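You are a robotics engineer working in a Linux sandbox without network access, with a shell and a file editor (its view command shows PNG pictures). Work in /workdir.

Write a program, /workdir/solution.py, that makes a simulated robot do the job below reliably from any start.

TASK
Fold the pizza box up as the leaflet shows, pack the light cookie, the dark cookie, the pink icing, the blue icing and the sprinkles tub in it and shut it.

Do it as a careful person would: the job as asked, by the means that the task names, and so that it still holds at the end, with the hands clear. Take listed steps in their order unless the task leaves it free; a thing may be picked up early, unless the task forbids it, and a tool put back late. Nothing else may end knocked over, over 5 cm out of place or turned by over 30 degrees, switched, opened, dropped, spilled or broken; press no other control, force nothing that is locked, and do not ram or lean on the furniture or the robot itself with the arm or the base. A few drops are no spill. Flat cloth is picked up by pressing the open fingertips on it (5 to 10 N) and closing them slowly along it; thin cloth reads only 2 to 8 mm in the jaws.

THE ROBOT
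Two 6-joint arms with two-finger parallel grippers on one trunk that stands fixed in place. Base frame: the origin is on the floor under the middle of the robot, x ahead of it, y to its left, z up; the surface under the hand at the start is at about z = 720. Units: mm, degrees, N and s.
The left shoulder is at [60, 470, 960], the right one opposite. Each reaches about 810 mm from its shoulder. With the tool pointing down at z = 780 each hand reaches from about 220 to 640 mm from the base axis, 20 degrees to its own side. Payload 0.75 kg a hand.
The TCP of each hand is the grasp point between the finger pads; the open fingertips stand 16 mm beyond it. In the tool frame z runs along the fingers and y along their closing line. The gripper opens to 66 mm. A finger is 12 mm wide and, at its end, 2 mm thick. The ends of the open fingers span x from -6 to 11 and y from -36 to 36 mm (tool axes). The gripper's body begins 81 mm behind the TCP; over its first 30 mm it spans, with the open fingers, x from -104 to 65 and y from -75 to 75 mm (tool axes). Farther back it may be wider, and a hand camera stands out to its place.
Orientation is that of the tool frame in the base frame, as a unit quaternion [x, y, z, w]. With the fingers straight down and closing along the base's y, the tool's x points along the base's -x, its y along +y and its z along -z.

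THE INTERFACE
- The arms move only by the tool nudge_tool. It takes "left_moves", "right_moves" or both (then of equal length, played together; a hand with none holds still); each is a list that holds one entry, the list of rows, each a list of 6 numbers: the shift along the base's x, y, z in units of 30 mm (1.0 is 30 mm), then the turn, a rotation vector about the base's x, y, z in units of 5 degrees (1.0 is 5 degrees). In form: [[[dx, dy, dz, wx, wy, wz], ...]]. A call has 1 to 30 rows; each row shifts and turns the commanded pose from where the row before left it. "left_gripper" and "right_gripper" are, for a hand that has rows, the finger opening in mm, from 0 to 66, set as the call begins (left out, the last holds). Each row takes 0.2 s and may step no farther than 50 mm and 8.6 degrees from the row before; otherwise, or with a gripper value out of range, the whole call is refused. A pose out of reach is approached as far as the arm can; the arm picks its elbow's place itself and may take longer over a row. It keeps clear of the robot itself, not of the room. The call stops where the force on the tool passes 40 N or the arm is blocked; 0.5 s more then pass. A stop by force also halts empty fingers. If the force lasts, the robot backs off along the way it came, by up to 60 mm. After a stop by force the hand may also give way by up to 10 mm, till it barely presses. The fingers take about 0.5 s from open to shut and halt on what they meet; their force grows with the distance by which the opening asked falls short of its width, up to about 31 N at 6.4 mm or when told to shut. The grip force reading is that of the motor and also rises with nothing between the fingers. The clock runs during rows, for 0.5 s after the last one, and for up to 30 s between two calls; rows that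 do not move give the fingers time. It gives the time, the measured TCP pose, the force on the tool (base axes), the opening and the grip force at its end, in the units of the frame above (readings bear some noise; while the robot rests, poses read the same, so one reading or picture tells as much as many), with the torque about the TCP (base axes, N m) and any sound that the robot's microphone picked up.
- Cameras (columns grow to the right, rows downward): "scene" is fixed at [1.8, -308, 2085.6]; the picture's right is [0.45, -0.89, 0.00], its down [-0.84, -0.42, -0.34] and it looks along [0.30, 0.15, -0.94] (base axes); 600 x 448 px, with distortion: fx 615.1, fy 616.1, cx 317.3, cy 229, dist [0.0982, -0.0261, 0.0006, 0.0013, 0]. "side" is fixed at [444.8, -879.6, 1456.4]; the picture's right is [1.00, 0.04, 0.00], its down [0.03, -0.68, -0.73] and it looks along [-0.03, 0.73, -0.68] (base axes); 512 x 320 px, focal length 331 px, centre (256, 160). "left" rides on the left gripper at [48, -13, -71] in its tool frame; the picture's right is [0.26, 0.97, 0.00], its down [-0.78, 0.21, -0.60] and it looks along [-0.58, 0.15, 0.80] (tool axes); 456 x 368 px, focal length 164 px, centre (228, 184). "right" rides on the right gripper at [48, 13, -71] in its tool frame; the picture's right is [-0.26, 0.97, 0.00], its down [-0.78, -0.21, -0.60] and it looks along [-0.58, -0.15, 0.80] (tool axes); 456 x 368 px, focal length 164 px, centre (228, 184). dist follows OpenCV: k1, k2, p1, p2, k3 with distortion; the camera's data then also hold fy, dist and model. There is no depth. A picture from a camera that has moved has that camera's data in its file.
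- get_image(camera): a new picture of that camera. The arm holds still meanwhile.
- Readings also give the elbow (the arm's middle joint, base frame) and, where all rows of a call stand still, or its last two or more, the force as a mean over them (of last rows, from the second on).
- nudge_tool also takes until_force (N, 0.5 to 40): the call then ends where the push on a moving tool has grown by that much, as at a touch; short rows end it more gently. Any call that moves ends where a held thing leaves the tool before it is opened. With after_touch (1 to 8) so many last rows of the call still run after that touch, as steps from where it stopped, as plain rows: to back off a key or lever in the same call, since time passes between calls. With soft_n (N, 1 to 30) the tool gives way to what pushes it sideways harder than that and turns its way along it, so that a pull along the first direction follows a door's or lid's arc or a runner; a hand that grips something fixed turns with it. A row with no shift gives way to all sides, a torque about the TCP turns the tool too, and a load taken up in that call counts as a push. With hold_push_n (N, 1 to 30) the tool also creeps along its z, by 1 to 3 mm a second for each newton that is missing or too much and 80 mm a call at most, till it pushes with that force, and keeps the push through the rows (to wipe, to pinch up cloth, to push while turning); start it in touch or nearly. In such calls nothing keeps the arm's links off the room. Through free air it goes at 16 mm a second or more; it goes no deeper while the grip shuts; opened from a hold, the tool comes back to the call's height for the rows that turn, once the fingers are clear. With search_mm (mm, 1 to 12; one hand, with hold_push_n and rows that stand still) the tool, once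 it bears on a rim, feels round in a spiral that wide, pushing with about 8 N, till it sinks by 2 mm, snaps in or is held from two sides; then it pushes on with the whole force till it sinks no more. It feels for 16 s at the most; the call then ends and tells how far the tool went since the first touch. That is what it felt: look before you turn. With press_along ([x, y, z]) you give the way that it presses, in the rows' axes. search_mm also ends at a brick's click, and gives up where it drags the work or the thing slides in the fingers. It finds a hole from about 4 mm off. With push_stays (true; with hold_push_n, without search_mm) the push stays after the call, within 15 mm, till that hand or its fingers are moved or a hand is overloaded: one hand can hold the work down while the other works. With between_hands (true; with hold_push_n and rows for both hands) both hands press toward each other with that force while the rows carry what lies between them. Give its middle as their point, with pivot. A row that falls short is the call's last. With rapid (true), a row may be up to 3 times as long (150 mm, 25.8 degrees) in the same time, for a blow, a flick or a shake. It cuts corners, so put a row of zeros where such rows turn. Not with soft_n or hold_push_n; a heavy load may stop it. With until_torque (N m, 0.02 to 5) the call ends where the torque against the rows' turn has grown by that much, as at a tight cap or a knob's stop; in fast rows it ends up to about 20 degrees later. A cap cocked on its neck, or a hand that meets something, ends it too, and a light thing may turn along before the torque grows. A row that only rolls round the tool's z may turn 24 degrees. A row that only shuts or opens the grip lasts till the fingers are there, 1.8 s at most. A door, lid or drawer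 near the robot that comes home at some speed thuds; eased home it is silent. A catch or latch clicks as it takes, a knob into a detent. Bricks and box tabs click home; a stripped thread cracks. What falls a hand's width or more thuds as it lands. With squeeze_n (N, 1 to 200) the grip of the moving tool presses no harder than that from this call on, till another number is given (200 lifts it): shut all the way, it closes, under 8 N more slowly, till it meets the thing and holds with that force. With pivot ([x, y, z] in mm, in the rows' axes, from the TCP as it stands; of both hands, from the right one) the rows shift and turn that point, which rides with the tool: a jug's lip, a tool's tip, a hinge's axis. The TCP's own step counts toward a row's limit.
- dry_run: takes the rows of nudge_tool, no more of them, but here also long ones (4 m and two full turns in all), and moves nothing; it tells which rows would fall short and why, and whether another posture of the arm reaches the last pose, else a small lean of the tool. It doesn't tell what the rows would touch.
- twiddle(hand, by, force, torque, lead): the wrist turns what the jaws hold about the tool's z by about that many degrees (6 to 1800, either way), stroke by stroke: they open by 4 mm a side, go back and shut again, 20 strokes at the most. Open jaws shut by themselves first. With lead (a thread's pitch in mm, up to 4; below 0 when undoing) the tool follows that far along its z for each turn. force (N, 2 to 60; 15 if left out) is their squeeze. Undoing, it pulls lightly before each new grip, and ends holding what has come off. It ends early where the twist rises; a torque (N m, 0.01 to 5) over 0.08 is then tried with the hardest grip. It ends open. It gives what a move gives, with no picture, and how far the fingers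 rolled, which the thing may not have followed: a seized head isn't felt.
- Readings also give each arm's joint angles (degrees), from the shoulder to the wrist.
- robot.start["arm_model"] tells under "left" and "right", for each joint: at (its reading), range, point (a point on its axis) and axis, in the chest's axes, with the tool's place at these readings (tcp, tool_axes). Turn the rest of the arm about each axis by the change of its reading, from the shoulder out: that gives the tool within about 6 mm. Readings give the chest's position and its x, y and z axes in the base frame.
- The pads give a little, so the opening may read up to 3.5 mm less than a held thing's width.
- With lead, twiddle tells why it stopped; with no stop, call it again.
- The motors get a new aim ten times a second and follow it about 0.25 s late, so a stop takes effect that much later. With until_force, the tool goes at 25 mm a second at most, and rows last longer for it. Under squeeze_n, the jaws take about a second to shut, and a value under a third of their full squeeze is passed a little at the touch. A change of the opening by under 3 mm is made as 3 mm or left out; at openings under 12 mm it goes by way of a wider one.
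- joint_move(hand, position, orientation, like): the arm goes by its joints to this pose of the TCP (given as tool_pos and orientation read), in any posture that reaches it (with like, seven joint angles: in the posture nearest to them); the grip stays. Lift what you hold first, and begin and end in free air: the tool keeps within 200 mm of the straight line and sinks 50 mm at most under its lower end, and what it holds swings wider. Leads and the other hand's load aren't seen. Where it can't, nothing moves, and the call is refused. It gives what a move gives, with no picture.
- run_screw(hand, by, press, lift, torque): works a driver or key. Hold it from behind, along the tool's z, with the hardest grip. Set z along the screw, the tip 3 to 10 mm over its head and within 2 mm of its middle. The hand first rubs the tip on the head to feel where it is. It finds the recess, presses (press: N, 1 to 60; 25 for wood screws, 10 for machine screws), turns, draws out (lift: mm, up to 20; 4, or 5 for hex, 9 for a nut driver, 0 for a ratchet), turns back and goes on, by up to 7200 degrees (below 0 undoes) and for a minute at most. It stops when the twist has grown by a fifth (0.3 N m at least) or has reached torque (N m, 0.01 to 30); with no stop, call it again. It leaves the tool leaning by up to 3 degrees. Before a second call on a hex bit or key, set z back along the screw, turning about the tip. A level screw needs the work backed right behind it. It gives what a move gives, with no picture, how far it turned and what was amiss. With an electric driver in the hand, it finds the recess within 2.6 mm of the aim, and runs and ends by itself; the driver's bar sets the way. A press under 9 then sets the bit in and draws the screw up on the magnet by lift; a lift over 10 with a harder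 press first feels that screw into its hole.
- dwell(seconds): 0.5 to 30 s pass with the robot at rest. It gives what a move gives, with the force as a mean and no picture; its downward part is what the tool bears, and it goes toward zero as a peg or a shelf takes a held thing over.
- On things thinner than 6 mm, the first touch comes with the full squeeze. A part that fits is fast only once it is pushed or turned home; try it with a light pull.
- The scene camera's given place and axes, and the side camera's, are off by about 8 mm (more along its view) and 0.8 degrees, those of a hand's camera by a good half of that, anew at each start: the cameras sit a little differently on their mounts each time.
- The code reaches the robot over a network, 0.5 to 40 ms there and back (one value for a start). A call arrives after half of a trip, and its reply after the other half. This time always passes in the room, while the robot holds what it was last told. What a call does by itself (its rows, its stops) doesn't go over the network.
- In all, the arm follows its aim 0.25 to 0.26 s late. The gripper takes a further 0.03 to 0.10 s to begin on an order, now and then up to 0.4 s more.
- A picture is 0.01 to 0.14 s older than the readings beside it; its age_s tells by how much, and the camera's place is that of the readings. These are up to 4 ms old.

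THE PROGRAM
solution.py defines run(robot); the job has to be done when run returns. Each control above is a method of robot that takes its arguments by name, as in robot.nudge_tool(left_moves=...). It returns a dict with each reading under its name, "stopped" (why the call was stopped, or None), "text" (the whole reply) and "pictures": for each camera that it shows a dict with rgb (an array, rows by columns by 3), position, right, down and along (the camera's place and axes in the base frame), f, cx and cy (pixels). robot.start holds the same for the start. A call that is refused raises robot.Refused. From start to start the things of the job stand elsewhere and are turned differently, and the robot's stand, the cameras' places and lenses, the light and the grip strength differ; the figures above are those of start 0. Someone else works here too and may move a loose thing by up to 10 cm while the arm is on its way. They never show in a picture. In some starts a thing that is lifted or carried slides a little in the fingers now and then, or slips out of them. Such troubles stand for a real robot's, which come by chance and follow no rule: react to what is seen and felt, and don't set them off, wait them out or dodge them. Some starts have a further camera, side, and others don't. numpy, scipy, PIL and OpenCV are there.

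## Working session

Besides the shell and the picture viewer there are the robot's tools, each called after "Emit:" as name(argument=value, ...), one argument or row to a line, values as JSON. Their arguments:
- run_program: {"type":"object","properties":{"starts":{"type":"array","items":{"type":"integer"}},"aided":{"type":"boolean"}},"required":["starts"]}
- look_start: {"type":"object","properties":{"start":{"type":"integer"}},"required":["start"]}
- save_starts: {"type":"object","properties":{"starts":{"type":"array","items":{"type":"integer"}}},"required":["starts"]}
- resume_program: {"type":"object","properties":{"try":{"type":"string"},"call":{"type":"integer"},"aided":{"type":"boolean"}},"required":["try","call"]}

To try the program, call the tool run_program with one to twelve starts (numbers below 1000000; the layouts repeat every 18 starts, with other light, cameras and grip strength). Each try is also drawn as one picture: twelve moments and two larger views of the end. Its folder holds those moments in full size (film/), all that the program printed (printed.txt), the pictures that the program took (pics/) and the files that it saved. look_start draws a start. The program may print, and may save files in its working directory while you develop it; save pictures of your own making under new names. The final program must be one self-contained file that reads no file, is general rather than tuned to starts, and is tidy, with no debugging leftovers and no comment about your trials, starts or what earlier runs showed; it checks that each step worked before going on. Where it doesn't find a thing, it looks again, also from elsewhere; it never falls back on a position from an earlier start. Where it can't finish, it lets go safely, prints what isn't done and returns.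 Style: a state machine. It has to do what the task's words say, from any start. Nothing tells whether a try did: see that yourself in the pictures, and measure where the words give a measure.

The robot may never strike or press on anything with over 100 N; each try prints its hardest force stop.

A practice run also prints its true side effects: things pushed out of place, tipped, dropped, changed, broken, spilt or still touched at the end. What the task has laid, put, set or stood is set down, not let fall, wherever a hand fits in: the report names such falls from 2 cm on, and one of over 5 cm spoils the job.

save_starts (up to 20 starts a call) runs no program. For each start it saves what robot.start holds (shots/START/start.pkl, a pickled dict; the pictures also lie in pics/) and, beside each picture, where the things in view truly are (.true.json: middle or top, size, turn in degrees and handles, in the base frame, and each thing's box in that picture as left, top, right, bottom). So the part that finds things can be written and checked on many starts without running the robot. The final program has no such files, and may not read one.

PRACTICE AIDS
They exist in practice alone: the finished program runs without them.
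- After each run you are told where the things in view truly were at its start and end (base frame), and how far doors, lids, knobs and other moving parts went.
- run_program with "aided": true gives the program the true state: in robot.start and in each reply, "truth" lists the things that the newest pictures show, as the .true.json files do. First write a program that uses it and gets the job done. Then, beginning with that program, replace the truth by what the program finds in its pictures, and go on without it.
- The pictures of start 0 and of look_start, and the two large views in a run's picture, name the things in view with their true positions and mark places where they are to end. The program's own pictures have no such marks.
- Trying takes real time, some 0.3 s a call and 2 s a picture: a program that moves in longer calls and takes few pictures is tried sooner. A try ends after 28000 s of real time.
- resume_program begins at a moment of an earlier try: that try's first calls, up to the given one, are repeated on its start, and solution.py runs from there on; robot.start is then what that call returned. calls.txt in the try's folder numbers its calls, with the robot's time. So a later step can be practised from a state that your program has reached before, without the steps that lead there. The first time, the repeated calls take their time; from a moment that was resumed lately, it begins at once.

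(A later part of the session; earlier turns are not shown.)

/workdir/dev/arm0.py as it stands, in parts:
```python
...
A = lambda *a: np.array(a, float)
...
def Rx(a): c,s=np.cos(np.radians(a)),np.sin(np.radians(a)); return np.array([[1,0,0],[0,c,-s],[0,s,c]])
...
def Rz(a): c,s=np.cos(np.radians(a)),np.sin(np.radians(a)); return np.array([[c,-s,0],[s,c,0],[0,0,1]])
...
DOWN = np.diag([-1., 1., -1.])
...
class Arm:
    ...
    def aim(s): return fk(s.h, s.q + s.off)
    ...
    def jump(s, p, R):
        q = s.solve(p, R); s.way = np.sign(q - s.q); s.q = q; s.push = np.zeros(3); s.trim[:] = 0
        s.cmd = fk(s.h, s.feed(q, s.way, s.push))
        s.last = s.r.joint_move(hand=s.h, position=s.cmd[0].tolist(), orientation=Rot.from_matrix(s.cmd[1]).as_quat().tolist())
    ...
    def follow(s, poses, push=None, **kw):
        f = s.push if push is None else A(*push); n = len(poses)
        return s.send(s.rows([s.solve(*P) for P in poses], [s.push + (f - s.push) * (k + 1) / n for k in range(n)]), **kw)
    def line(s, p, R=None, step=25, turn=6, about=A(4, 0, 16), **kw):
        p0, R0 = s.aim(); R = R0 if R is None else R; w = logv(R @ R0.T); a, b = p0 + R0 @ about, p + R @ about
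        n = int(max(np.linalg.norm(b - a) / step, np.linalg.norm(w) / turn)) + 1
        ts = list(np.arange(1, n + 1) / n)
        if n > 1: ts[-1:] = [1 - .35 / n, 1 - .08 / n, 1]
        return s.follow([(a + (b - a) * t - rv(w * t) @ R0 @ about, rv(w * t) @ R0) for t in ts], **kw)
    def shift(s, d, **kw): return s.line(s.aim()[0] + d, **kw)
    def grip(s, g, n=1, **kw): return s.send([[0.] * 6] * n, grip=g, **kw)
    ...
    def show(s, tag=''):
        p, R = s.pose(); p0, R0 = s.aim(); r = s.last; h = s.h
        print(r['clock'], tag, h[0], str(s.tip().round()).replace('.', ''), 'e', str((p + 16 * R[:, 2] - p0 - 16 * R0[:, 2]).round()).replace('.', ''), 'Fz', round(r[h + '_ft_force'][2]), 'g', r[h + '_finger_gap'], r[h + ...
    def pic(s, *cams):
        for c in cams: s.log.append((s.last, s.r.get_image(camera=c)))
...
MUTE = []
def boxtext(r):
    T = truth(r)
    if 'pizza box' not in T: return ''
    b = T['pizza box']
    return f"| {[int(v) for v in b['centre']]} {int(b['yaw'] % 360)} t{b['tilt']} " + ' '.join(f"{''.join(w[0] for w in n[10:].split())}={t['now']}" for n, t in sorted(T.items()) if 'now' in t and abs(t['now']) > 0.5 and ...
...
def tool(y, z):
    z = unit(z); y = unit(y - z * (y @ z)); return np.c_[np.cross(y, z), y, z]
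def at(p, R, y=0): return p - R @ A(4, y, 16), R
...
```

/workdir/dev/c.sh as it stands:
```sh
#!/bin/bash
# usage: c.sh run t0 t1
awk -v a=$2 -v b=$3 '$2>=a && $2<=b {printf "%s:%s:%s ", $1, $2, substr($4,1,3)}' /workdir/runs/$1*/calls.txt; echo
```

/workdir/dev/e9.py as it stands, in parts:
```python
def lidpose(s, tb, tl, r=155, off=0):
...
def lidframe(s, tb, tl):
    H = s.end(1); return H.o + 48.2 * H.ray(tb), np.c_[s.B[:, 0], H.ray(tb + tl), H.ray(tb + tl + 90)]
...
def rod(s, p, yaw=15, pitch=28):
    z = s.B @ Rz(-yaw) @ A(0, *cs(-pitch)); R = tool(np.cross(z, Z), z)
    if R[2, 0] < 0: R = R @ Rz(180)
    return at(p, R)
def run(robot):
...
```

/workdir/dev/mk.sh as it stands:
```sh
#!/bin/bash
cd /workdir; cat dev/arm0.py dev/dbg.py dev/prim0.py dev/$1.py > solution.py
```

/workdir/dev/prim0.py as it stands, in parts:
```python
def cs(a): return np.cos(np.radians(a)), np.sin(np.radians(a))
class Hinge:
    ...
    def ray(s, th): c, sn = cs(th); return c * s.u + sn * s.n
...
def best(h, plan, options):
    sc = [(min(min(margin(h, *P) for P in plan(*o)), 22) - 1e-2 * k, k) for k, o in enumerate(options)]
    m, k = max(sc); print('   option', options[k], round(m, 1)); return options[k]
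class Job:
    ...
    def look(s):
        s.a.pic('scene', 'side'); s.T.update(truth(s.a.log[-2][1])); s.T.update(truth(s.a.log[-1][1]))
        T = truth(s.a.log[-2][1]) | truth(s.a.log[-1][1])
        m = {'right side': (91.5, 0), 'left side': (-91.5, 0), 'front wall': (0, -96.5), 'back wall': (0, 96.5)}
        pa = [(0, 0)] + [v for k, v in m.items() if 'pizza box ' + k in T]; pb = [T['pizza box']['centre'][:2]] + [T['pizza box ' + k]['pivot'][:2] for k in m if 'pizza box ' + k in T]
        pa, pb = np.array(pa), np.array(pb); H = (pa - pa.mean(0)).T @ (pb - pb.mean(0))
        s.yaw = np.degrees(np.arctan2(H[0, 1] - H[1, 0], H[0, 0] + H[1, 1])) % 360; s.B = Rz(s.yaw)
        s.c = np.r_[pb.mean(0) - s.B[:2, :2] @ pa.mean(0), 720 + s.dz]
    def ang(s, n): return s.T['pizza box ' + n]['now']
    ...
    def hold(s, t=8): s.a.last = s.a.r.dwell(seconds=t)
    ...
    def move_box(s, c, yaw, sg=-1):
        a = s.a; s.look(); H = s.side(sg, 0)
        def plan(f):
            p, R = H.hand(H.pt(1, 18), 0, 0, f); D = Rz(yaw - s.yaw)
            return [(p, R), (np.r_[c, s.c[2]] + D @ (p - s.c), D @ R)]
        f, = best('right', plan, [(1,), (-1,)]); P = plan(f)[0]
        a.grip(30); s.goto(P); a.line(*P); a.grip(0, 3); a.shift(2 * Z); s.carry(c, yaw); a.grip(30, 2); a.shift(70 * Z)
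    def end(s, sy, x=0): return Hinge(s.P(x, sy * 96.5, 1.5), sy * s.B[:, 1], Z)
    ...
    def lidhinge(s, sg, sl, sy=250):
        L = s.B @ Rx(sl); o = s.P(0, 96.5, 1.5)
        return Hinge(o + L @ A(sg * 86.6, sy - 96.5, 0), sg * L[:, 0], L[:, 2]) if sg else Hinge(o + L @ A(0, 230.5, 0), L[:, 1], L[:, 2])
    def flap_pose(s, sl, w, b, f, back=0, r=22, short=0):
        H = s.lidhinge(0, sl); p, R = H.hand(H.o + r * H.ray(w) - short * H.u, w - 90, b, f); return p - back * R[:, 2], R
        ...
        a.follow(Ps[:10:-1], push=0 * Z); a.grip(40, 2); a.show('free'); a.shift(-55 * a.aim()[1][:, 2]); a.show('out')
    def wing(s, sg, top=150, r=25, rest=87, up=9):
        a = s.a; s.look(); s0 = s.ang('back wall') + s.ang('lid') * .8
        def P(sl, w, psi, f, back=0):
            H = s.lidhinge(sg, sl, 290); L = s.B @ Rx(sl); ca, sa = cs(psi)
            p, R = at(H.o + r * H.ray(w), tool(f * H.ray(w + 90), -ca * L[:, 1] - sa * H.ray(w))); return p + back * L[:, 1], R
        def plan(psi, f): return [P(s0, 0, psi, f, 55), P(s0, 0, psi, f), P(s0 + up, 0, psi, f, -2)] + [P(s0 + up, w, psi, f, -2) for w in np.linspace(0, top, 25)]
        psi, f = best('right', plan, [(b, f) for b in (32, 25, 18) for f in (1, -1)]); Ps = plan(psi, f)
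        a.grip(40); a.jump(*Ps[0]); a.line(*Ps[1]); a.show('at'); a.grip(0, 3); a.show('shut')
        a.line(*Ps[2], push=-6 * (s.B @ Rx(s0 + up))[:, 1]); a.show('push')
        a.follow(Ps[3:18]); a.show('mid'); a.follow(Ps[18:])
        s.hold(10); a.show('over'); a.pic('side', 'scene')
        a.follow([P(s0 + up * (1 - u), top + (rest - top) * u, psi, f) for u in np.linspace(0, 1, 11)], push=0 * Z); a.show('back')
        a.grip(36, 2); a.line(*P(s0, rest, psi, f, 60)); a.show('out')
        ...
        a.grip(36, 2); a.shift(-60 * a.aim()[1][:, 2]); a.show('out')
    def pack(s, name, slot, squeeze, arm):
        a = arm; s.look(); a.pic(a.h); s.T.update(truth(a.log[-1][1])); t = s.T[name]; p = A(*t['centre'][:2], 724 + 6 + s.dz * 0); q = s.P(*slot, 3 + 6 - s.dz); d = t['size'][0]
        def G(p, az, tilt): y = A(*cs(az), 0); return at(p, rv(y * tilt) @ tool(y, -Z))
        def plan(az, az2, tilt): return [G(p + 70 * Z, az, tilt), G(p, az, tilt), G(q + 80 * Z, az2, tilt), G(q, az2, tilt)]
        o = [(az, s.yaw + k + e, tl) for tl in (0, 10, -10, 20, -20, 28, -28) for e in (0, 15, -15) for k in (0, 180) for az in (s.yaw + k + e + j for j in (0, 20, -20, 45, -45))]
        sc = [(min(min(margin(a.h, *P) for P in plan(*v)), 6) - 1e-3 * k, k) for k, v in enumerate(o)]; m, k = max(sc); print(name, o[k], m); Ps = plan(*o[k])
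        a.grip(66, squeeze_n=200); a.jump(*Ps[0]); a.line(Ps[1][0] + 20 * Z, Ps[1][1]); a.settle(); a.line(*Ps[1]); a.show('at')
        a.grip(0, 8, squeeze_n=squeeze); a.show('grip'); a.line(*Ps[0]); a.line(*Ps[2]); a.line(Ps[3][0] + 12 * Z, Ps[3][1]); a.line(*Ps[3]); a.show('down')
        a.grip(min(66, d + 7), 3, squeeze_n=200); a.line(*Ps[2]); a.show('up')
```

Emit:
resume_program(
  try="039_start13",
  call=491,
  aided=true,
)

```text
start 13: the program ran to its end; ended at 817 s after 36 calls; force stops 0; side effects: kit cookie0 broken; kit box lid is still touched; kit box right dust is still touched; picture: runs/044_start13/film.png
truly, at the start (base frame, mm): pizza box middle [358.0, -161.0, 721.0], turned -180.0 degrees; light cookie middle [331.0, 256.0, 732.0], turned -92.0 degrees; pizza box inside top [358.0, -163.0, 723.0], turned -180.0 degrees; dark cookie middle [341.0, 179.0, 732.0], turned -72.0 degrees; pink icing middle [418.0, 253.0, 735.0], turned -92.0 degrees; blue icing middle [426.0, 176.0, 735.0], turned -92.0 degrees; sprinkles tub middle [500.0, 212.0, 735.0], turned -92.0 degrees; pizza box right front ear middle [242.0, -39.0, 721.0], turned to -0.0 degrees (shut 90.0, open 0.0); pizza box front wall middle [358.0, -40.0, 721.0], turned to -0.0 degrees (shut 90.0, open 0.0); pizza box wall top middle [358.0, -13.0, 721.0], turned to -0.0 degrees (shut 90.0, open 0.0); pizza box inner wall middle [358.0, 14.0, 721.0], turned to 0.0 degrees (shut 90.0, open 0.0); pizza box right side middle [243.0, -162.0, 721.0], turned to 0.0 degrees (shut 90.0, open 0.0); teal party tray middle [412.0, 215.0, 725.0], turned -92.0 degrees; pizza box left front ear middle [473.0, -38.0, 721.0], turned to -0.0 degrees (shut 90.0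, open 0.0); pizza box left side middle [474.0, -161.0, 721.0], turned to 0.0 degrees (shut 90.0, open 0.0); pizza box right back ear middle [243.0, -282.0, 721.0], turned to 0.0 degrees (shut 90.0, open 0.0)
truly, at the end (base frame, mm): pizza box middle [363.0, 50.0, 721.0], turned 175.0 degrees; light cookie middle [-10406.0, 14646.0, -59992.0], turned -92.0 degrees; pizza box inside top [363.0, 48.0, 723.0], turned 175.0 degrees; dark cookie middle [329.0, 87.0, 731.0], turned -79.0 degrees; pink icing middle [397.0, 0.0, 734.0], turned -100.0 degrees; blue icing middle [400.0, 49.0, 734.0], turned -101.0 degrees; pizza box right lid wing middle [271.0, 38.0, 828.0], turned to 79.6 degrees (shut 90.0, open 0.0); pizza box lid middle [360.0, 15.0, 838.0], turned to 41.3 degrees (shut 90.0, open 0.0); pizza box lid flap middle [366.0, 92.0, 894.0], turned to 84.2 degrees (shut 90.0, open 0.0); pizza box left lid wing middle [454.0, 23.0, 828.0], turned to 70.5 degrees (shut 90.0, open 0.0); pizza box right side middle [272.0, 57.0, 746.0], turned to 90.4 degrees (shut 90.0, open 0.0); pizza box wall top middle [370.0, 143.0, 770.0], turned to 83.5 degrees (shut 90.0, open 0.0); pizza box left side middle [454.0, 43.0, 746.0], turned to 88.7 degrees (shut 90.0, open 0.0); pizza box right back ear middle [291.0, -36.0, 745.0], turned to 94.6 degrees (shut 90.0, open 0.0); pizza box inner wall middle [370.0, 139.0, 747.0], turned to 95.5 degrees (shut 90.0, open 0.0); pizza box front wall middle [370.0, 146.0, 746.0], turned to 89.4 degrees (shut 90.0, open 0.0)
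truly, parts that move: pizza box right front ear turns from 90 (shut) to 0 (open) degrees: -0 at the start, -0 to -0 on the way, -0 at the end; pizza box front wall turns from 90 (shut) to 0 (open) degrees: -0 at the start, -0 to 89.4 on the way, 89.4 at the end; pizza box wall top turns from 90 (shut) to 0 (open) degrees: -0 at the start, -0 to 83.5 on the way, 83.5 at the end; pizza box inner wall turns from 90 (shut) to 0 (open) degrees: 0 at the start, 0 to 95.5 on the way, 95.5 at the end; pizza box right side turns from 90 (shut) to 0 (open) degrees: 0 at the start, 0 to 91.4 on the way, 90.4 at the end; pizza box left front ear turns from 90 (shut) to 0 (open) degrees: -0 at the start, -0 to -0 on the way, -0 at the end; pizza box left side turns from 90 (shut) to 0 (open) degrees: 0 at the start, 0 to 90.1 on the way, 88.7 at the end; pizza box right back ear turns from 90 (shut) to 0 (open) degrees: 0 at the start, 0 to 94.6 on the way, 94.6 at the end
restored /workdir/runs/039_start13/state.pkl 794.6
796.2 30 r [363  -9 891] e [ 2 -0 -0] Fz -4 g 29.8 0.1  | [357, 26, 721] 182 t0 bw=89.4 llw=80.8 l=29.2 lf=84.2 rlw=82.0
798.6 ridge r [289  -8 894] e [ 1 -0  0] Fz -2 g 61.9 0.1  | [354, 27, 721] 182 t0 bw=89.6 llw=80.8 l=29.2 lf=84.2 rlw=82.0
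804.8 rod l [462  21 852] e [-0  0 -0] Fz 5 g 0.0 25.5  | [354, 27, 721] 181 t0 llw=80.8 l=31.4 lf=84.2 rlw=82.0
STOP ment: [0.37, -0.06, 0.1]
right_finger_gap: 49.0
right_finger_force: 0.7
right_joint angles: [67.1, 20.1, 0.0, 103.3, -13.7, 23.6, 174.8]
right_elbow: [122.0, -324.1, 1221.0]
right hand out of reach, approached as far as the arm can: row 1 (row 1: joint 6 at its end (1 is at the shoulder); short by 8.0 mm and 4.0 degree
808.1 in r [286  11 882] e [-1 -5 -0] Fz 1 g 45.4 1.1  | [355, 30, 722] 180 t0 bw=90.5 llw=98.5 l=32.4 lf=84.2 rlw=86.2
806.9 in l [446  23 845] e [ 2  2 -6] Fz -10 g 0.0 25.2  | [354, 29, 721] 181 t0 bw=90.5 llw=95.7 l=32.6 lf=84.2 rlw=82.0
809.9 40 r [289  19 878] e [ 2 -5  3] Fz 2 g 45.1 0.1  | [359, 31, 722] 178 t0 bw=90.5 llw=97.6 l=35.4 lf=84.2 rlw=85.9
811.5 45 r [288  28 870] e [ 2 -5  4] Fz 2 g 45.1 0.1  | [359, 31, 723] 176 t1 bw=90.5 llw=94.6 l=39.9 lf=84.2 rlw=84.2
813.0 50 r [291  36 865] e [ 5 -5  9] Fz 7 g 45.4 1.4  | [359, 37, 721] 175 t0 bw=90.5 llw=83.3 l=41.1 lf=84.2 rlw=83.0
814.5 56 r [294  48 864] e [ 8 -1 20] Fz 14 g 46.1 3.6  | [363, 50, 721] 175 t0 bw=90.6 llw=82.6 l=41.3 lf=84.2 rlw=82.6
817.0 out l [480 122 855] e [-0  0 -1] Fz -9 g 0.0 25.5  | [363, 50, 721] 175 t0 bw=90.7 llw=70.5 l=41.3 lf=84.2 rlw=79.7
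```

```bash
cd /workdir && cat dev/e6.py; cat runs/037_start13/printed.txt | cut -c1-170; dev/c.sh 037 560 660
```

```text
def run(robot):
    s = Job(robot); a = s.a
    s.move_box((400, -390), 175); s.tip_over(-1); s.front1()
restored /workdir/runs/036_start13/state.pkl 587.0
   option (1,) 15.1
597.7 carried r [ 297 -193  743] e [-0 -0 -1] Fz 2 g 1.9 32.9  | [383, -220, 725] 163 t1 bw=21.3 rlw=82.1 wt=83.5
   option (18, -1) 16.8
605.5 at r [ 407 -520  788] e [-0  0  0] Fz 4 g 39.8 0.0  | [384, -221, 721] 162 t0 bw=21.3 l=-2.7 lf=-1.4 rlw=82.1
607.0 shut r [ 407 -519  788] e [-0  0  0] Fz 4 g 1.9 33.0  | [384, -220, 723] 162 t1 bw=20.8 l=-1.9 lf=-1.4 rlw=82.1
608.4 push r [ 412 -503  815] e [1 4 0] Fz -8 g 1.9 32.3  | [384, -215, 721] 163 t0 bw=26.3 l=1.3 lf=-1.4 rlw=82.1
611.9 mid r [ 392 -484  835] e [ 0  4 -1] Fz -6 g 1.9 33.0  | [375, -212, 723] 165 t1 bw=24.3 llw=83.0 l=2.2 lf=-1.4 rlw=82.1
625.0 over r [ 367 -482  826] e [-1  5  1] Fz 5 g 2.4 33.2  | [367, -205, 737] 168 t7 bw=22.3 llw=139.6 l=2.6 lf=-11.0 rlw=82.1
627.8 back r [ 388 -505  810] e [ 0  0 -1] Fz 4 g 1.9 32.7  | [380, -216, 733] 164 t5 bw=21.7 llw=83.0 l=-3.2 lf=-1.4 rlw=82.1
630.4 out r [ 371 -560  833] e [ 0 -1  2] Fz -8 g 35.8 0.0  | [381, -216, 721] 164 t0 bw=21.2 llw=82.8 l=-2.7 lf=-1.4 rlw=82.1
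   option (-22, -1) 16.7
634.7 at r [ 289 -537  810] e [-0 -0  0] Fz -4 g 55.7 0.1  | [381, -216, 721] 164 t0 bw=21.2 llw=82.8 l=-2.7 lf=-1.4 rlw=82.1
636.1 shut r [ 289 -537  810] e [0 0 1] Fz 1 g 1.9 32.4  | [381, -216, 722] 164 t1 bw=20.8 llw=82.8 l=-2.0 lf=8.3 rlw=82.1
639.8 100 r [ 293 -527  750] e [1 0 4] Fz 19 g 1.9 32.6  | [380, -225, 755] 164 t20 bw=20.9 llw=82.8 l=-0.6 lf=100.3 rlw=82.1
STOP stopped in row 10 (right hand): the force on the tool passed its limit at 54 N (the readings are from after the stop); the commanded pose is now the measured one
653.0 over r [ 303 -513  746] e [-2 -0 -1] Fz 0 g 1.9 33.0  | [381, -226, 756] 165 t21 bw=20.8 llw=82.8 l=1.8 lf=142.2 rlw=82.1
STOP stopped in row 3 (right hand): the force on the tool passed its limit at 40 N (the readings are from after the stop); the commanded pose is now the measured one
654.0 back r [ 304 -512  753] e [-0  0 -0] Fz 4 g 1.9 32.3  | [382, -226, 756] 165 t21 bw=20.9 llw=82.8 l=4.3 lf=142.2 rlw=82.1
656.6 out r [ 342 -471  787] e [5 2 4] Fz -5 g 36.0 0.1  | [384, -216, 728] 165 t4 bw=20.8 llw=82.8 l=-2.2 lf=84.3 rlw=82.1
330:560.7:nud 331:562.0:nud 332:563.3:nud 333:564.9:nud 334:566.4:nud 335:567.9:nud 336:569.5:nud 337:571.0:nud 338:581.5:dwe 339:581.6:get 340:581.6:get 341:584.3:nud 342:585.5:nud 343:587.0:nud 344:588.6:nud 345:588.6:get 346:588.6:get 347:589.5:nud 348:592.0:joi 349:593.5:nud 350:594.8:nud 351:595.6:nud 352:597.7:nud 353:598.8:nud 354:600.4:nud 355:600.4:get 356:600.4:get 357:601.4:nud 358:604.0:joi 359:605.5:nud 360:607.0:nud 361:608.4:nud 362:611.9:nud 363:614.4:nud 364:625.0:dwe 365:625.0:get 366:625.0:get 367:627.8:nud 368:628.9:nud 369:630.4:nud 370:630.4:get 371:630.5:get 372:631.4:nud 373:633.4:joi 374:634.7:nud 375:636.1:nud 376:639.8:nud 377:642.4:nud 378:653.0:dwe 379:653.0:get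 380:654.0:nud 381:655.1:nud 382:656.6:nud 383:658.4:joi 384:658.4:get 385:658.4:get 
```

```bash
cd /workdir && python3 - <<'EOF'
s=open('dev/prim0.py').read()
i,j=s.index('    def wing('),s.index('    def pack(')
s=s[:i]+'''    def wing(s, sg, top=160, r=32, rest=90, up=9, psis=(38, 34, 30)):
        a = s.a; s.look(); s0 = s.ang('back wall') + s.ang('lid') * .8; w0 = s.ang(('right' if sg > 0 else 'left') + ' lid wing')
        def P(sl, w, psi, f, back=0):
            H = s.lidhinge(sg, sl, 292); L = s.B @ Rx(sl); ca, sa = cs(psi)
            p, R = at(H.o + r * H.ray(w), tool(f * H.ray(w + 90), -ca * L[:, 1] - sa * H.ray(w))); return p + back * L[:, 1], R
        def plan(psi, f): return [P(s0, w0, psi, f, 55), P(s0, w0, psi, f), P(s0 + up, w0, psi, f, -2)] + [P(s0 + up, w, psi, f, -2) for w in np.linspace(w0, top, 25)]
        psi, f = best('right', plan, [(b, f) for b in psis for f in (1, -1)]); Ps = plan(psi, f)
        a.grip(30); a.jump(*Ps[0]); a.line(*Ps[1]); a.grip(0, 3); a.show('shut')
        a.line(*Ps[2], push=-6 * (s.B @ Rx(s0 + up))[:, 1])
        a.follow(Ps[3:])
        s.hold(10); a.pic('side'); a.show('over')
        a.follow([P(s0 + up * (1 - u), top + (rest - top) * u, psi, f) for u in np.linspace(0, 1, 11)], push=0 * Z)
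        a.grip(30, 2); a.line(*P(s0, rest, psi, f, 60)); a.pic('side'); a.show('out')
    def flap(s, top=150, rest=88, r=29, low=12):
        a = s.a; s.look(); s0 = s.ang('back wall') + s.ang('lid') * .8
        def plan(b, f): return [s.flap_pose(s0, 8, b, f, 50, r), s.flap_pose(s0, 8, b, f, 0, r)] + [s.flap_pose(s0 + (low - s0) * u, 8 + 92 * u, b, f, 0, r) for u in np.linspace(0, 1, 16)] + [s.flap_pose(low, w, b, f, 0, r) for w in np.linspace(100, top, 11)[1:]]
        b, f = best('right', plan, [(b, f) for b in (0, 12, -12, 22, -22) for f in (1, -1)]); Ps = plan(b, f)
        a.grip(56); a.jump(*Ps[0]); a.line(*Ps[1]); a.grip(0, 3); a.show('shut')
        a.follow(Ps[2:18]); a.show('100'); a.follow(Ps[18:], push=-3 * Z); s.hold(10); a.show('over'); a.pic('side')
        a.follow([s.flap_pose(low + (s0 - low) * u, top + (rest - top) * u, b, f, 0, r) for u in np.linspace(0, 1, 14)], push=0 * Z)
        a.grip(36, 2); a.shift(-60 * a.aim()[1][:, 2]); a.pic('side'); a.show('out')
'''+s[j:]
open('dev/prim0.py','w').write(s)
s=open('dev/e9.py').read()
s=s[:s.index('def run')]+'''def run(robot):
    s = Job(robot); a, b = s.a, s.b; MUTE[:] = ['front', 'inner', 'side', 'ear', 'top']
    s.wing(-1); s.move_box((400, -200), 190, 1); s.wing(1); s.move_box((375, -200), 162, 1); s.flap(); s.move_box((367, -90), 180, 1); a.jump(A(420, -500, 1000), DOWN)
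'''
open('dev/e9.py','w').write(s)
EOF
dev/mk.sh e9
```

```text
(no output)
```

Emit:
resume_program(
  try="037_start13",
  call=369,
  aided=true,
)

```text
start 13: the program crashed; ended at 703 s after 42 calls; force stops 0; side effects: none; picture: runs/045_start13/film.png
truly, at the start (base frame, mm): pizza box middle [358.0, -161.0, 721.0], turned -180.0 degrees; light cookie middle [331.0, 256.0, 732.0], turned -92.0 degrees; pizza box inside top [358.0, -163.0, 723.0], turned -180.0 degrees; dark cookie middle [341.0, 179.0, 732.0], turned -72.0 degrees; pink icing middle [418.0, 253.0, 735.0], turned -92.0 degrees; blue icing middle [426.0, 176.0, 735.0], turned -92.0 degrees; sprinkles tub middle [500.0, 212.0, 735.0], turned -92.0 degrees; pizza box right front ear middle [242.0, -39.0, 721.0], turned to -0.0 degrees (shut 90.0, open 0.0); pizza box front wall middle [358.0, -40.0, 721.0], turned to -0.0 degrees (shut 90.0, open 0.0); pizza box wall top middle [358.0, -13.0, 721.0], turned to -0.0 degrees (shut 90.0, open 0.0); pizza box inner wall middle [358.0, 14.0, 721.0], turned to 0.0 degrees (shut 90.0, open 0.0); pizza box right side middle [243.0, -162.0, 721.0], turned to 0.0 degrees (shut 90.0, open 0.0); teal party tray middle [412.0, 215.0, 725.0], turned -92.0 degrees; pizza box left front ear middle [473.0, -38.0, 721.0], turned to -0.0 degrees (shut 90.0, open 0.0); pizza box left side middle [474.0, -161.0, 721.0], turned to 0.0 degrees (shut 90.0, open 0.0); pizza box right back ear middle [243.0, -282.0, 721.0], turned to 0.0 degrees (shut 90.0, open 0.0)
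truly, at the end (base frame, mm): pizza box middle [337.0, -193.0, 721.0], turned -157.0 degrees; light cookie middle [331.0, 256.0, 732.0], turned -92.0 degrees; pizza box inside top [338.0, -195.0, 723.0], turned -157.0 degrees; dark cookie middle [341.0, 179.0, 732.0], turned -72.0 degrees; pink icing middle [418.0, 253.0, 735.0], turned -92.0 degrees; blue icing middle [426.0, 176.0, 735.0], turned -92.0 degrees; sprinkles tub middle [500.0, 212.0, 735.0], turned -92.0 degrees; pizza box right side middle [254.0, -229.0, 746.0], turned to 91.4 degrees (shut 90.0, open 0.0); pizza box right back ear middle [315.0, -305.0, 745.0], turned to 89.6 degrees (shut 90.0, open 0.0); pizza box wall top middle [300.0, -108.0, 770.0], turned to 83.5 degrees (shut 90.0, open 0.0); pizza box inner wall middle [302.0, -111.0, 747.0], turned to 95.5 degrees (shut 90.0, open 0.0); pizza box front wall middle [299.0, -104.0, 746.0], turned to 89.4 degrees (shut 90.0, open 0.0); pizza box back wall middle [384.0, -303.0, 730.0], turned to 21.1 degrees (shut 90.0, open 0.0); pizza box left back ear middle [434.0, -255.0, 745.0], turned to 87.5 degrees (shut 90.0, open 0.0); pizza box left side middle [421.0, -158.0, 746.0], turned to 90.1 degrees (shut 90.0, open 0.0); pizza box right lid wing middle [346.0, -435.0, 787.0], turned to 91.2 degrees (shut 90.0, open 0.0)
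truly, parts that move: pizza box right front ear turns from 90 (shut) to 0 (open) degrees: -0 at the start, -0 to -0 on the way, -0 at the end; pizza box front wall turns from 90 (shut) to 0 (open) degrees: -0 at the start, -0 to 89.4 on the way, 89.4 at the end; pizza box wall top turns from 90 (shut) to 0 (open) degrees: -0 at the start, -0 to 83.5 on the way, 83.5 at the end; pizza box inner wall turns from 90 (shut) to 0 (open) degrees: 0 at the start, 0 to 95.6 on the way, 95.5 at the end; pizza box right side turns from 90 (shut) to 0 (open) degrees: 0 at the start, 0 to 91.6 on the way, 91.4 at the end; pizza box left front ear turns from 90 (shut) to 0 (open) degrees: -0 at the start, -0 to -0 on the way, -0 at the end; pizza box left side turns from 90 (shut) to 0 (open) degrees: 0 at the start, 0 to 90.1 on the way, 90.1 at the end; pizza box right back ear turns from 90 (shut) to 0 (open) degrees: 0 at the start, 0 to 89.9 on the way, 89.6 at the end
restored /workdir/runs/037_start13/state.pkl 630.4
   option (30, -1) 19.8
635.2 shut r [ 392 -500  816] e [-1  1 -2] Fz 3 g 1.9 33.2  | [381, -215, 722] 164 t0 bw=21.0 llw=82.0 l=-2.4 lf=-1.4 rlw=82.1
652.8 over r [ 361 -479  825] e [-2  4 -1] Fz 6 g 2.4 33.2  | [361, -201, 743] 170 t9 bw=21.9 llw=148.9 l=4.4 lf=-8.5 rlw=82.1
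658.5 out r [ 375 -555  838] e [ 1 -0 -0] Fz -9 g 30.0 0.1  | [447, -219, 721] 151 t0 bw=21.3 llw=89.0 l=-2.8 lf=1.2 rlw=82.0
   option (1,) 19.3
668.8 carried r [ 309 -216  743] e [ 0  0 -1] Fz -9 g 1.9 33.1  | [399, -200, 724] 190 t1 bw=21.3 rlw=82.0
   option (30, 1) 22.0
677.4 shut r [ 356 -482  818] e [ 1  0 -0] Fz -1 g 1.9 32.8  | [400, -202, 722] 190 t0 bw=21.4 llw=88.8 l=-2.6 lf=1.2 rlw=82.3
694.8 over r [ 390 -465  825] e [2 4 0] Fz 4 g 2.4 33.0  | [405, -189, 733] 188 t6 bw=21.1 llw=88.8 l=3.3 lf=-9.5 rlw=152.3
700.2 out r [ 370 -539  837] e [ 0 -1 -1] Fz 2 g 30.0 0.0  | [337, -195, 721] 203 t0 bw=21.2 llw=88.7 l=-2.6 lf=0.6 rlw=91.1
   option (-1,) -5.0
Traceback (most recent call last):
  File "solution.py", line 370, in run
    s.wing(-1); s.move_box((400, -200), 190, 1); s.wing(1); s.move_box((375, -200), 162, 1); s.flap(); s.move_box((367, -90), 180, 1); a.jump(A(420, -500, 1000), DOWN)
                                                            ~~~~~~~~~~^^^^^^^^^^^^^^^^^^^^^
  File "solution.py", line 254, in move_box
    a.grip(30); s.goto(P); a.line(*P); a.grip(0, 3); a.shift(2 * Z); s.carry(c, yaw); a.grip(30, 2); a.shift(70 * Z)
                           ~~~~~~^^^^
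  File "solution.py", line 96, in line
    return s.follow([(a + (b - a) * t - rv(w * t) @ R0 @ about, rv(w * t) @ R0) for t in ts], **kw)
           ~~~~~~~~^^^^^^^^^^^^^^^^^^^^^^^^^^^^^^^^^^^^^^^^^^^^^^^^^^^^^^^^^^^^^^^^^^^^^^^^^^^^^^^^
  File "solution.py", line 90, in follow
    return s.send(s.rows([s.solve(*P) for P in poses], [s.push + (f - s.push) * (k + 1) / n for k in range(n)]), **kw)
                          ~~~~~~~^^^^
  File "solution.py", line 65, in solve
    assert margin(s.h, p, R) > -3, (p, ik(s.h, p, R))
           ^^^^^^^^^^^^^^^^^^^^^^
AssertionError: (array([ 253.6, -234.4,  766.5]), array([ 50.6,  18.8, 130.8,  -0. ,  30.5, 117.8]))
```

```bash
cd /workdir && tail -4 runs/045_start13/calls.txt && python3 - <<'EOF'
s=open('dev/e9.py').read()
s=s[:s.index('def run')]+'''def run(robot):
    s = Job(robot); a, b = s.a, s.b; MUTE[:] = ['front', 'inner', 'side', 'ear', 'top']
    s.move_box((385, -210), 163, -1); s.flap(); s.move_box((375, -90), 180, -1); a.jump(A(420, -500, 1000), DOWN)
'''
open('dev/e9.py','w').write(s)
EOF
dev/mk.sh e9; dev/c.sh 045 699 704
```

```text
408 700.3 s get_image
409 700.3 s get_image
410 701.0 s nudge_tool
411 703.4 s joint_move
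406:700.2:nud 407:700.2:get 408:700.3:get 409:700.3:get 410:701.0:nud 411:703.4:joi 
```

Emit:
resume_program(
  try="045_start13",
  call=406,
  aided=true,
)

```text
start 13: the program ran to its end; ended at 757 s after 35 calls; force stops 1, the hardest at 40 N; side effects: none; picture: runs/046_start13/film.png
truly, at the start (base frame, mm): pizza box middle [358.0, -161.0, 721.0], turned -180.0 degrees; light cookie middle [331.0, 256.0, 732.0], turned -92.0 degrees; pizza box inside top [358.0, -163.0, 723.0], turned -180.0 degrees; dark cookie middle [341.0, 179.0, 732.0], turned -72.0 degrees; pink icing middle [418.0, 253.0, 735.0], turned -92.0 degrees; blue icing middle [426.0, 176.0, 735.0], turned -92.0 degrees; sprinkles tub middle [500.0, 212.0, 735.0], turned -92.0 degrees; pizza box right front ear middle [242.0, -39.0, 721.0], turned to -0.0 degrees (shut 90.0, open 0.0); pizza box front wall middle [358.0, -40.0, 721.0], turned to -0.0 degrees (shut 90.0, open 0.0); pizza box wall top middle [358.0, -13.0, 721.0], turned to -0.0 degrees (shut 90.0, open 0.0); pizza box inner wall middle [358.0, 14.0, 721.0], turned to 0.0 degrees (shut 90.0, open 0.0); pizza box right side middle [243.0, -162.0, 721.0], turned to 0.0 degrees (shut 90.0, open 0.0); teal party tray middle [412.0, 215.0, 725.0], turned -92.0 degrees; pizza box left front ear middle [473.0, -38.0, 721.0], turned to -0.0 degrees (shut 90.0, open 0.0); pizza box left side middle [474.0, -161.0, 721.0], turned to 0.0 degrees (shut 90.0, open 0.0); pizza box right back ear middle [243.0, -282.0, 721.0], turned to 0.0 degrees (shut 90.0, open 0.0)
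truly, at the end (base frame, mm): pizza box middle [374.0, -89.0, 721.0], turned 179.0 degrees; light cookie middle [331.0, 256.0, 732.0], turned -92.0 degrees; pizza box inside top [374.0, -90.0, 723.0], turned 179.0 degrees; dark cookie middle [341.0, 179.0, 732.0], turned -72.0 degrees; pink icing middle [418.0, 253.0, 735.0], turned -92.0 degrees; blue icing middle [426.0, 176.0, 735.0], turned -92.0 degrees; sprinkles tub middle [500.0, 212.0, 735.0], turned -92.0 degrees; pizza box lid flap middle [371.0, -397.0, 826.0], turned to 77.4 degrees (shut 90.0, open 0.0); pizza box left lid wing middle [465.0, -313.0, 790.0], turned to 71.9 degrees (shut 90.0, open 0.0); pizza box lid middle [372.0, -315.0, 773.0], turned to 0.5 degrees (shut 90.0, open 0.0); teal party tray middle [412.0, 215.0, 725.0], turned -92.0 degrees; pizza box right lid wing middle [285.0, -310.0, 791.0], turned to 90.8 degrees (shut 90.0, open 0.0); pizza box wall top middle [375.0, 5.0, 770.0], turned to 83.6 degrees (shut 90.0, open 0.0); pizza box back wall middle [373.0, -208.0, 730.0], turned to 21.1 degrees (shut 90.0, open 0.0); pizza box left back ear middle [438.0, -184.0, 745.0], turned to 86.9 degrees (shut 90.0, open 0.0); pizza box front wall middle [375.0, 8.0, 746.0], turned to 89.4 degrees (shut 90.0, open 0.0)
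truly, parts that move: pizza box right front ear turns from 90 (shut) to 0 (open) degrees: -0 at the start, -0 to -0 on the way, -0 at the end; pizza box front wall turns from 90 (shut) to 0 (open) degrees: -0 at the start, -0 to 89.4 on the way, 89.4 at the end; pizza box wall top turns from 90 (shut) to 0 (open) degrees: -0 at the start, -0 to 83.6 on the way, 83.6 at the end; pizza box inner wall turns from 90 (shut) to 0 (open) degrees: 0 at the start, 0 to 95.6 on the way, 95.5 at the end; pizza box right side turns from 90 (shut) to 0 (open) degrees: 0 at the start, 0 to 91.5 on the way, 91.4 at the end; pizza box left front ear turns from 90 (shut) to 0 (open) degrees: -0 at the start, -0 to -0 on the way, -0 at the end; pizza box left side turns from 90 (shut) to 0 (open) degrees: 0 at the start, 0 to 90.1 on the way, 90.1 at the end; pizza box right back ear turns from 90 (shut) to 0 (open) degrees: 0 at the start, 0 to 89.9 on the way, 88.7 at the end
restored /workdir/runs/045_start13/state.pkl 700.2
   option (1,) 22.0
710.1 carried r [ 475 -237  744] e [ 1  0 -1] Fz -8 g 1.9 33.1  | [388, -210, 723] 163 t0 bw=21.7 llw=88.7
   option (-22, -1) 17.7
719.7 shut r [ 286 -533  815] e [-0  1 -0] Fz 0 g 1.9 31.4  | [392, -220, 725] 156 t2 bw=21.5 llw=88.7 l=-1.7 lf=7.6 rlw=91.0
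723.4 100 r [ 295 -507  799] e [ 0  0 -0] Fz 3 g 1.9 30.8  | [359, -201, 750] 164 t13 bw=21.4 llw=88.7 lf=100.9 rlw=91.0
STOP stopped in row 10 (right hand): the force on the tool passed its limit at 40 N (the readings are from after the stop); the commanded pose is now the measured one
736.4 over r [ 314 -495  799] e [-2 -0  1] Fz -3 g 7.2 32.5  | [362, -201, 786] 163 t29 bw=21.1 llw=81.6 l=13.4 lf=128.5 rlw=91.0
742.6 out r [ 326 -492  890] e [ 3 -0  8] Fz -9 g 36.0 0.1  | [372, -205, 721] 158 t0 bw=21.4 llw=71.9 lf=77.5 rlw=90.8
   option (1,) 11.6
751.9 carried r [466 -90 743] e [-2  0 -1] Fz 4 g 1.9 33.1  | [374, -89, 723] 179 t0 bw=21.3 llw=71.9
```

```bash
cd /workdir && python3 - <<'EOF'
s=open('dev/prim0.py').read()
s=s.replace("s.flap_pose(low, w, b, f, 0, r) for w in np.linspace(100, top, 11)[1:]]","s.flap_pose(low, w, b, f, 0, r) for w in np.linspace(100, top, 5)[1:]]").replace("best('right', plan, [(b, f) for b in (0, 12, -12, 22, -22) for f in (1, -1)]); Ps = plan(b, f)\n        a.grip(56); a.jump(*Ps[0]); a.line(*Ps[1]); a.grip(0, 3)","best('right', plan, [(b, f) for b in (0, 10, -10) for f in (1, -1)]); Ps = plan(b, f)\n        a.grip(56); a.jump(*Ps[0]); a.line(*Ps[1]); a.grip(0, 3)")
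open('dev/prim0.py','w').write(s)
s=open('dev/e9.py').read()
s=s[:s.index('def run')]+'''def run(robot):
    s = Job(robot); a, b = s.a, s.b; MUTE[:] = ['front', 'inner', 'side', 'ear', 'top']
    s.move_box((385, -130), 180, -1); s.flap(top=118, rest=70, r=24, low=16); s.move_box((375, -90), 180, -1)
    s.look(); t0 = s.ang('back wall'); l0 = s.ang('lid')
    P = rod(s, s.P(0, -93, 49.7), -20, 45); b.grip(30, squeeze_n=200); b.jump(P[0] + 50 * Z, P[1]); b.line(*P); b.follow([P], push=-10 * Z); b.show('pin')
    Ps = [lidpose(s, t0, l0, 225, 25), lidpose(s, t0, l0, 160, 25)] + [lidpose(s, t, 0, 160, np.interp(t, (t0, 55), (18, 0))) for t in np.linspace(t0, 90, 15)]
    a.grip(30, squeeze_n=200); a.jump(Ps[0][0] + 100 * Z, Ps[0][1]); a.line(*Ps[0]); a.line(*Ps[1]); a.follow(Ps[2:]); a.pic('side'); a.show('90')
    a.follow([lidpose(s, 90, t, 160 - t) for t in np.linspace(0, 38, 10)]); a.pic('side'); a.show('38')
    for t in (44, 52, 62): a.line(*lidpose(s, 90, t, 160 - t)); a.pic('side'); a.show(t)
    a.pic('left')
'''
open('dev/e9.py','w').write(s)
EOF
dev/mk.sh e9
```

```text
(no output)
```

Emit:
resume_program(
  try="045_start13",
  call=406,
  aided=true,
)

```text
start 13: the program ran to its end; ended at 771 s after 55 calls; force stops 0; side effects: kit box roll is still touched; kit box lid is still touched; picture: runs/047_start13/film.png
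truly, at the start (base frame, mm): pizza box middle [358.0, -161.0, 721.0], turned -180.0 degrees; light cookie middle [331.0, 256.0, 732.0], turned -92.0 degrees; pizza box inside top [358.0, -163.0, 723.0], turned -180.0 degrees; dark cookie middle [341.0, 179.0, 732.0], turned -72.0 degrees; pink icing middle [418.0, 253.0, 735.0], turned -92.0 degrees; blue icing middle [426.0, 176.0, 735.0], turned -92.0 degrees; sprinkles tub middle [500.0, 212.0, 735.0], turned -92.0 degrees; pizza box right front ear middle [242.0, -39.0, 721.0], turned to -0.0 degrees (shut 90.0, open 0.0); pizza box front wall middle [358.0, -40.0, 721.0], turned to -0.0 degrees (shut 90.0, open 0.0); pizza box wall top middle [358.0, -13.0, 721.0], turned to -0.0 degrees (shut 90.0, open 0.0); pizza box inner wall middle [358.0, 14.0, 721.0], turned to 0.0 degrees (shut 90.0, open 0.0); pizza box right side middle [243.0, -162.0, 721.0], turned to 0.0 degrees (shut 90.0, open 0.0); teal party tray middle [412.0, 215.0, 725.0], turned -92.0 degrees; pizza box left front ear middle [473.0, -38.0, 721.0], turned to -0.0 degrees (shut 90.0, open 0.0); pizza box left side middle [474.0, -161.0, 721.0], turned to 0.0 degrees (shut 90.0, open 0.0); pizza box right back ear middle [243.0, -282.0, 721.0], turned to 0.0 degrees (shut 90.0, open 0.0)
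truly, at the end (base frame, mm): pizza box middle [376.0, -91.0, 721.0], turned 179.0 degrees; light cookie middle [331.0, 256.0, 732.0], turned -92.0 degrees; dark cookie middle [341.0, 179.0, 732.0], turned -72.0 degrees; pink icing middle [418.0, 253.0, 735.0], turned -92.0 degrees; blue icing middle [426.0, 176.0, 735.0], turned -92.0 degrees; sprinkles tub middle [500.0, 212.0, 735.0], turned -92.0 degrees; pizza box wall top middle [378.0, 2.0, 770.0], turned to 83.6 degrees (shut 90.0, open 0.0); pizza box lid middle [376.0, -107.0, 815.0], turned to 60.1 degrees (shut 90.0, open 0.0); pizza box front wall middle [378.0, 5.0, 746.0], turned to 90.5 degrees (shut 90.0, open 0.0); pizza box inner wall middle [378.0, -2.0, 747.0], turned to 95.5 degrees (shut 90.0, open 0.0); pizza box lid flap middle [378.0, -12.0, 848.0], turned to 65.5 degrees (shut 90.0, open 0.0); pizza box right lid wing middle [290.0, -94.0, 800.0], turned to 91.0 degrees (shut 90.0, open 0.0); pizza box left lid wing middle [464.0, -97.0, 800.0], turned to 88.9 degrees (shut 90.0, open 0.0); pizza box back wall middle [375.0, -187.0, 746.0], turned to 90.5 degrees (shut 90.0, open 0.0); pizza box right side middle [286.0, -89.0, 746.0], turned to 91.4 degrees (shut 90.0, open 0.0); pizza box left side middle [468.0, -93.0, 746.0], turned to 90.1 degrees (shut 90.0, open 0.0)
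truly, parts that move: pizza box right front ear turns from 90 (shut) to 0 (open) degrees: -0 at the start, -0 to -0 on the way, -0 at the end; pizza box front wall turns from 90 (shut) to 0 (open) degrees: -0 at the start, -0 to 90.5 on the way, 90.5 at the end; pizza box wall top turns from 90 (shut) to 0 (open) degrees: -0 at the start, -0 to 83.6 on the way, 83.6 at the end; pizza box inner wall turns from 90 (shut) to 0 (open) degrees: 0 at the start, 0 to 95.5 on the way, 95.5 at the end; pizza box right side turns from 90 (shut) to 0 (open) degrees: 0 at the start, 0 to 91.4 on the way, 91.4 at the end; pizza box left front ear turns from 90 (shut) to 0 (open) degrees: -0 at the start, -0 to -0 on the way, -0 at the end; pizza box left side turns from 90 (shut) to 0 (open) degrees: 0 at the start, 0 to 90.1 on the way, 90.1 at the end; pizza box right back ear turns from 90 (shut) to 0 (open) degrees: 0 at the start, 0 to 89.6 on the way, 89.5 at the end
restored /workdir/runs/045_start13/state.pkl 700.2
   option (1,) 15.5
708.9 carried r [ 478 -131  743] e [ 0 -1 -1] Fz 3 g 1.9 33.1  | [386, -130, 724] 180 t0 bw=21.7 llw=88.7
   option (0, -1) 22.0
718.6 shut r [ 384 -464  813] e [-1  1 -2] Fz 5 g 1.9 31.4  | [370, -151, 722] 179 t0 bw=23.1 llw=89.0 l=-1.9 lf=5.6 rlw=91.0
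722.3 100 r [ 386 -438  810] e [1 0 0] Fz 3 g 1.9 31.7  | [372, -129, 725] 180 t2 bw=21.6 llw=89.0 lf=94.7 rlw=91.0
734.2 over r [ 386 -430  805] e [ 2  2 -0] Fz 3 g 1.9 31.2  | [367, -121, 725] 180 t2 bw=21.1 llw=89.0 lf=113.9 rlw=91.0
740.2 out r [ 386 -444  887] e [ 1 -0  0] Fz -9 g 35.8 0.1  | [370, -139, 721] 180 t0 bw=25.2 llw=89.0 l=-0.8 lf=65.5 rlw=91.0
   option (1,) 11.6
748.6 carried r [467 -92 744] e [-0 -2 -0] Fz 2 g 1.9 33.3  | [375, -90, 724] 179 t0 bw=25.1 llw=89.0
756.9 pin l [378   1 776] e [ 1 -3  4] Fz 11 g 30.0 0.0  | [376, -91, 721] 179 t0 bw=24.5
766.6 90 r [ 375 -192  929] e [ 1 -1  1] Fz 2 g 29.8 0.0  | [376, -91, 722] 179 t0 llw=88.9 l=8.8 lf=65.5 rlw=91.0
769.1 38 r [ 376 -117  867] e [ 1 -0  1] Fz 2 g 29.8 0.1  | [376, -91, 721] 179 t0 llw=88.9 l=36.7 lf=65.5 rlw=91.0
769.9 44 r [ 376 -112  855] e [ 0 -1  1] Fz 3 g 29.8 0.0  | [376, -91, 721] 179 t0 bw=90.5 llw=88.9 l=42.5 lf=65.5 rlw=91.0
770.6 52 r [ 376 -106  839] e [ 1 -0  1] Fz 4 g 29.8 0.3  | [376, -91, 721] 179 t0 bw=90.5 llw=88.9 l=50.4 lf=65.5 rlw=91.0
771.4 62 r [ 376 -102  821] e [ 1 -1  1] Fz 5 g 30.0 0.2  | [376, -91, 721] 179 t0 bw=90.5 llw=88.9 l=59.9 lf=65.5 rlw=91.0
```

```bash
cd /workdir && dev/c.sh 047 756 772 && python3 - <<'EOF'
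s=open('dev/e9.py').read()
s=s[:s.index('def run')]+'''def rear(s, tl, r, pitch, roll, gap, fl):
    o, L = lidframe(s, 90, tl); F = o + L @ A(0, r, -1.5); z = -s.end(1).ray(pitch)
    R = tool(s.B[:, 0], z)
    if R[2, 0] < 0: R = tool(-s.B[:, 0], z)
    n = R[:, 0]; R = R @ Rz(fl * roll)
    return at(F - n * (gap / 2 + np.interp(roll, (0, 90), (5.5, 1))), R)
def poke(s, tl, ph, d, pitch=35, fl=1, back=0):
    o, L = lidframe(s, 90, tl); c, sn = cs(ph); p = o + L @ A(0, 182.3 + d * c + 1.5 * sn, d * sn - 1.5 * c)
    z = s.B @ Rz(20) @ A(0, *cs(-pitch)); return at(p - back * z, tool(fl * Z, z))
def run(robot):
    s = Job(robot); a, b = s.a, s.b; MUTE[:] = ['front', 'inner', 'side', 'ear', 'top', 'wing']
    s.look(); a.grip(0, 2)
    def plan(fl): return [rear(s, 62 + 4 * u, 98 - 58 * u, 64 + 12 * u, 90 * u, 0, fl) for u in np.linspace(0, 1, 16)] + [rear(s, 66, 40, p, 90, 51, fl) for p in (76, 70, 63, 56, 50)]
    fl, = best('right', plan, [(1,), (-1,)]); Ps = plan(fl)
    a.follow(Ps[:16], push=-3 * Z); a.pic('side'); a.show('slid')
    for g in (12, 25, 38, 51): a.line(*rear(s, 66, 40, 76, 90, g, fl), grip=g)
    a.follow(Ps[16:]); a.pic('side'); a.show('fork'); s.look(); tl = s.ang('lid'); ph = s.ang('lid flap')
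    f, = best('left', lambda f: [poke(s, tl, ph, 18, 35, f), poke(s, 80, 110, 18, 35, f)], [(1,), (-1,)])
    b.shift(-70 * b.aim()[1][:, 2], push=0 * Z, grip=0); b.jump(*poke(s, tl, ph, 18, 35, f, 40)); b.line(*poke(s, tl, ph, 18, 35, f)); b.pic('side', 'left'); b.show('touch')
    b.follow([poke(s, tl, t, 18, 35, f) for t in np.linspace(ph, 110, 6)], push=7 * s.B[:, 1]); b.pic('side', 'left'); b.show('in')
    b.follow([poke(s, t, 110, 18, 35, f) for t in np.linspace(tl, 81, 8)]); b.pic('side', 'left'); b.show('down')
    b.line(*poke(s, 80, 90, 18, 35, f, 40), push=0 * Z); b.pic('side', 'left'); b.show('off'); s.look()
    P = rod(s, s.P(0, -70, 49.7), -20, 55); b.jump(P[0] + 90 * Z, P[1]); b.line(*P, step=8); b.show('home'); b.follow([P], push=-12 * Z); b.pic('side'); b.show('12'); s.hold(10)
    a.shift(100 * Z, push=0 * Z); b.shift(80 * Z, push=0 * Z); b.pic('side'); b.show('free'); s.hold(20); b.pic('side', 'scene'); b.show('end'); print(boxtext(b.log[-1][1]))
'''
open('dev/e9.py','w').write(s)
EOF
dev/mk.sh e9
```

```text
445:756.2:nud 446:756.9:nud 447:757.7:nud 448:759.7:joi 449:761.5:nud 450:763.0:nud 451:766.6:nud 452:766.6:get 453:769.1:nud 454:769.1:get 455:769.9:nud 456:769.9:get 457:770.6:nud 458:770.7:get 459:771.4:nud 460:771.4:get 461:771.5:get 
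```

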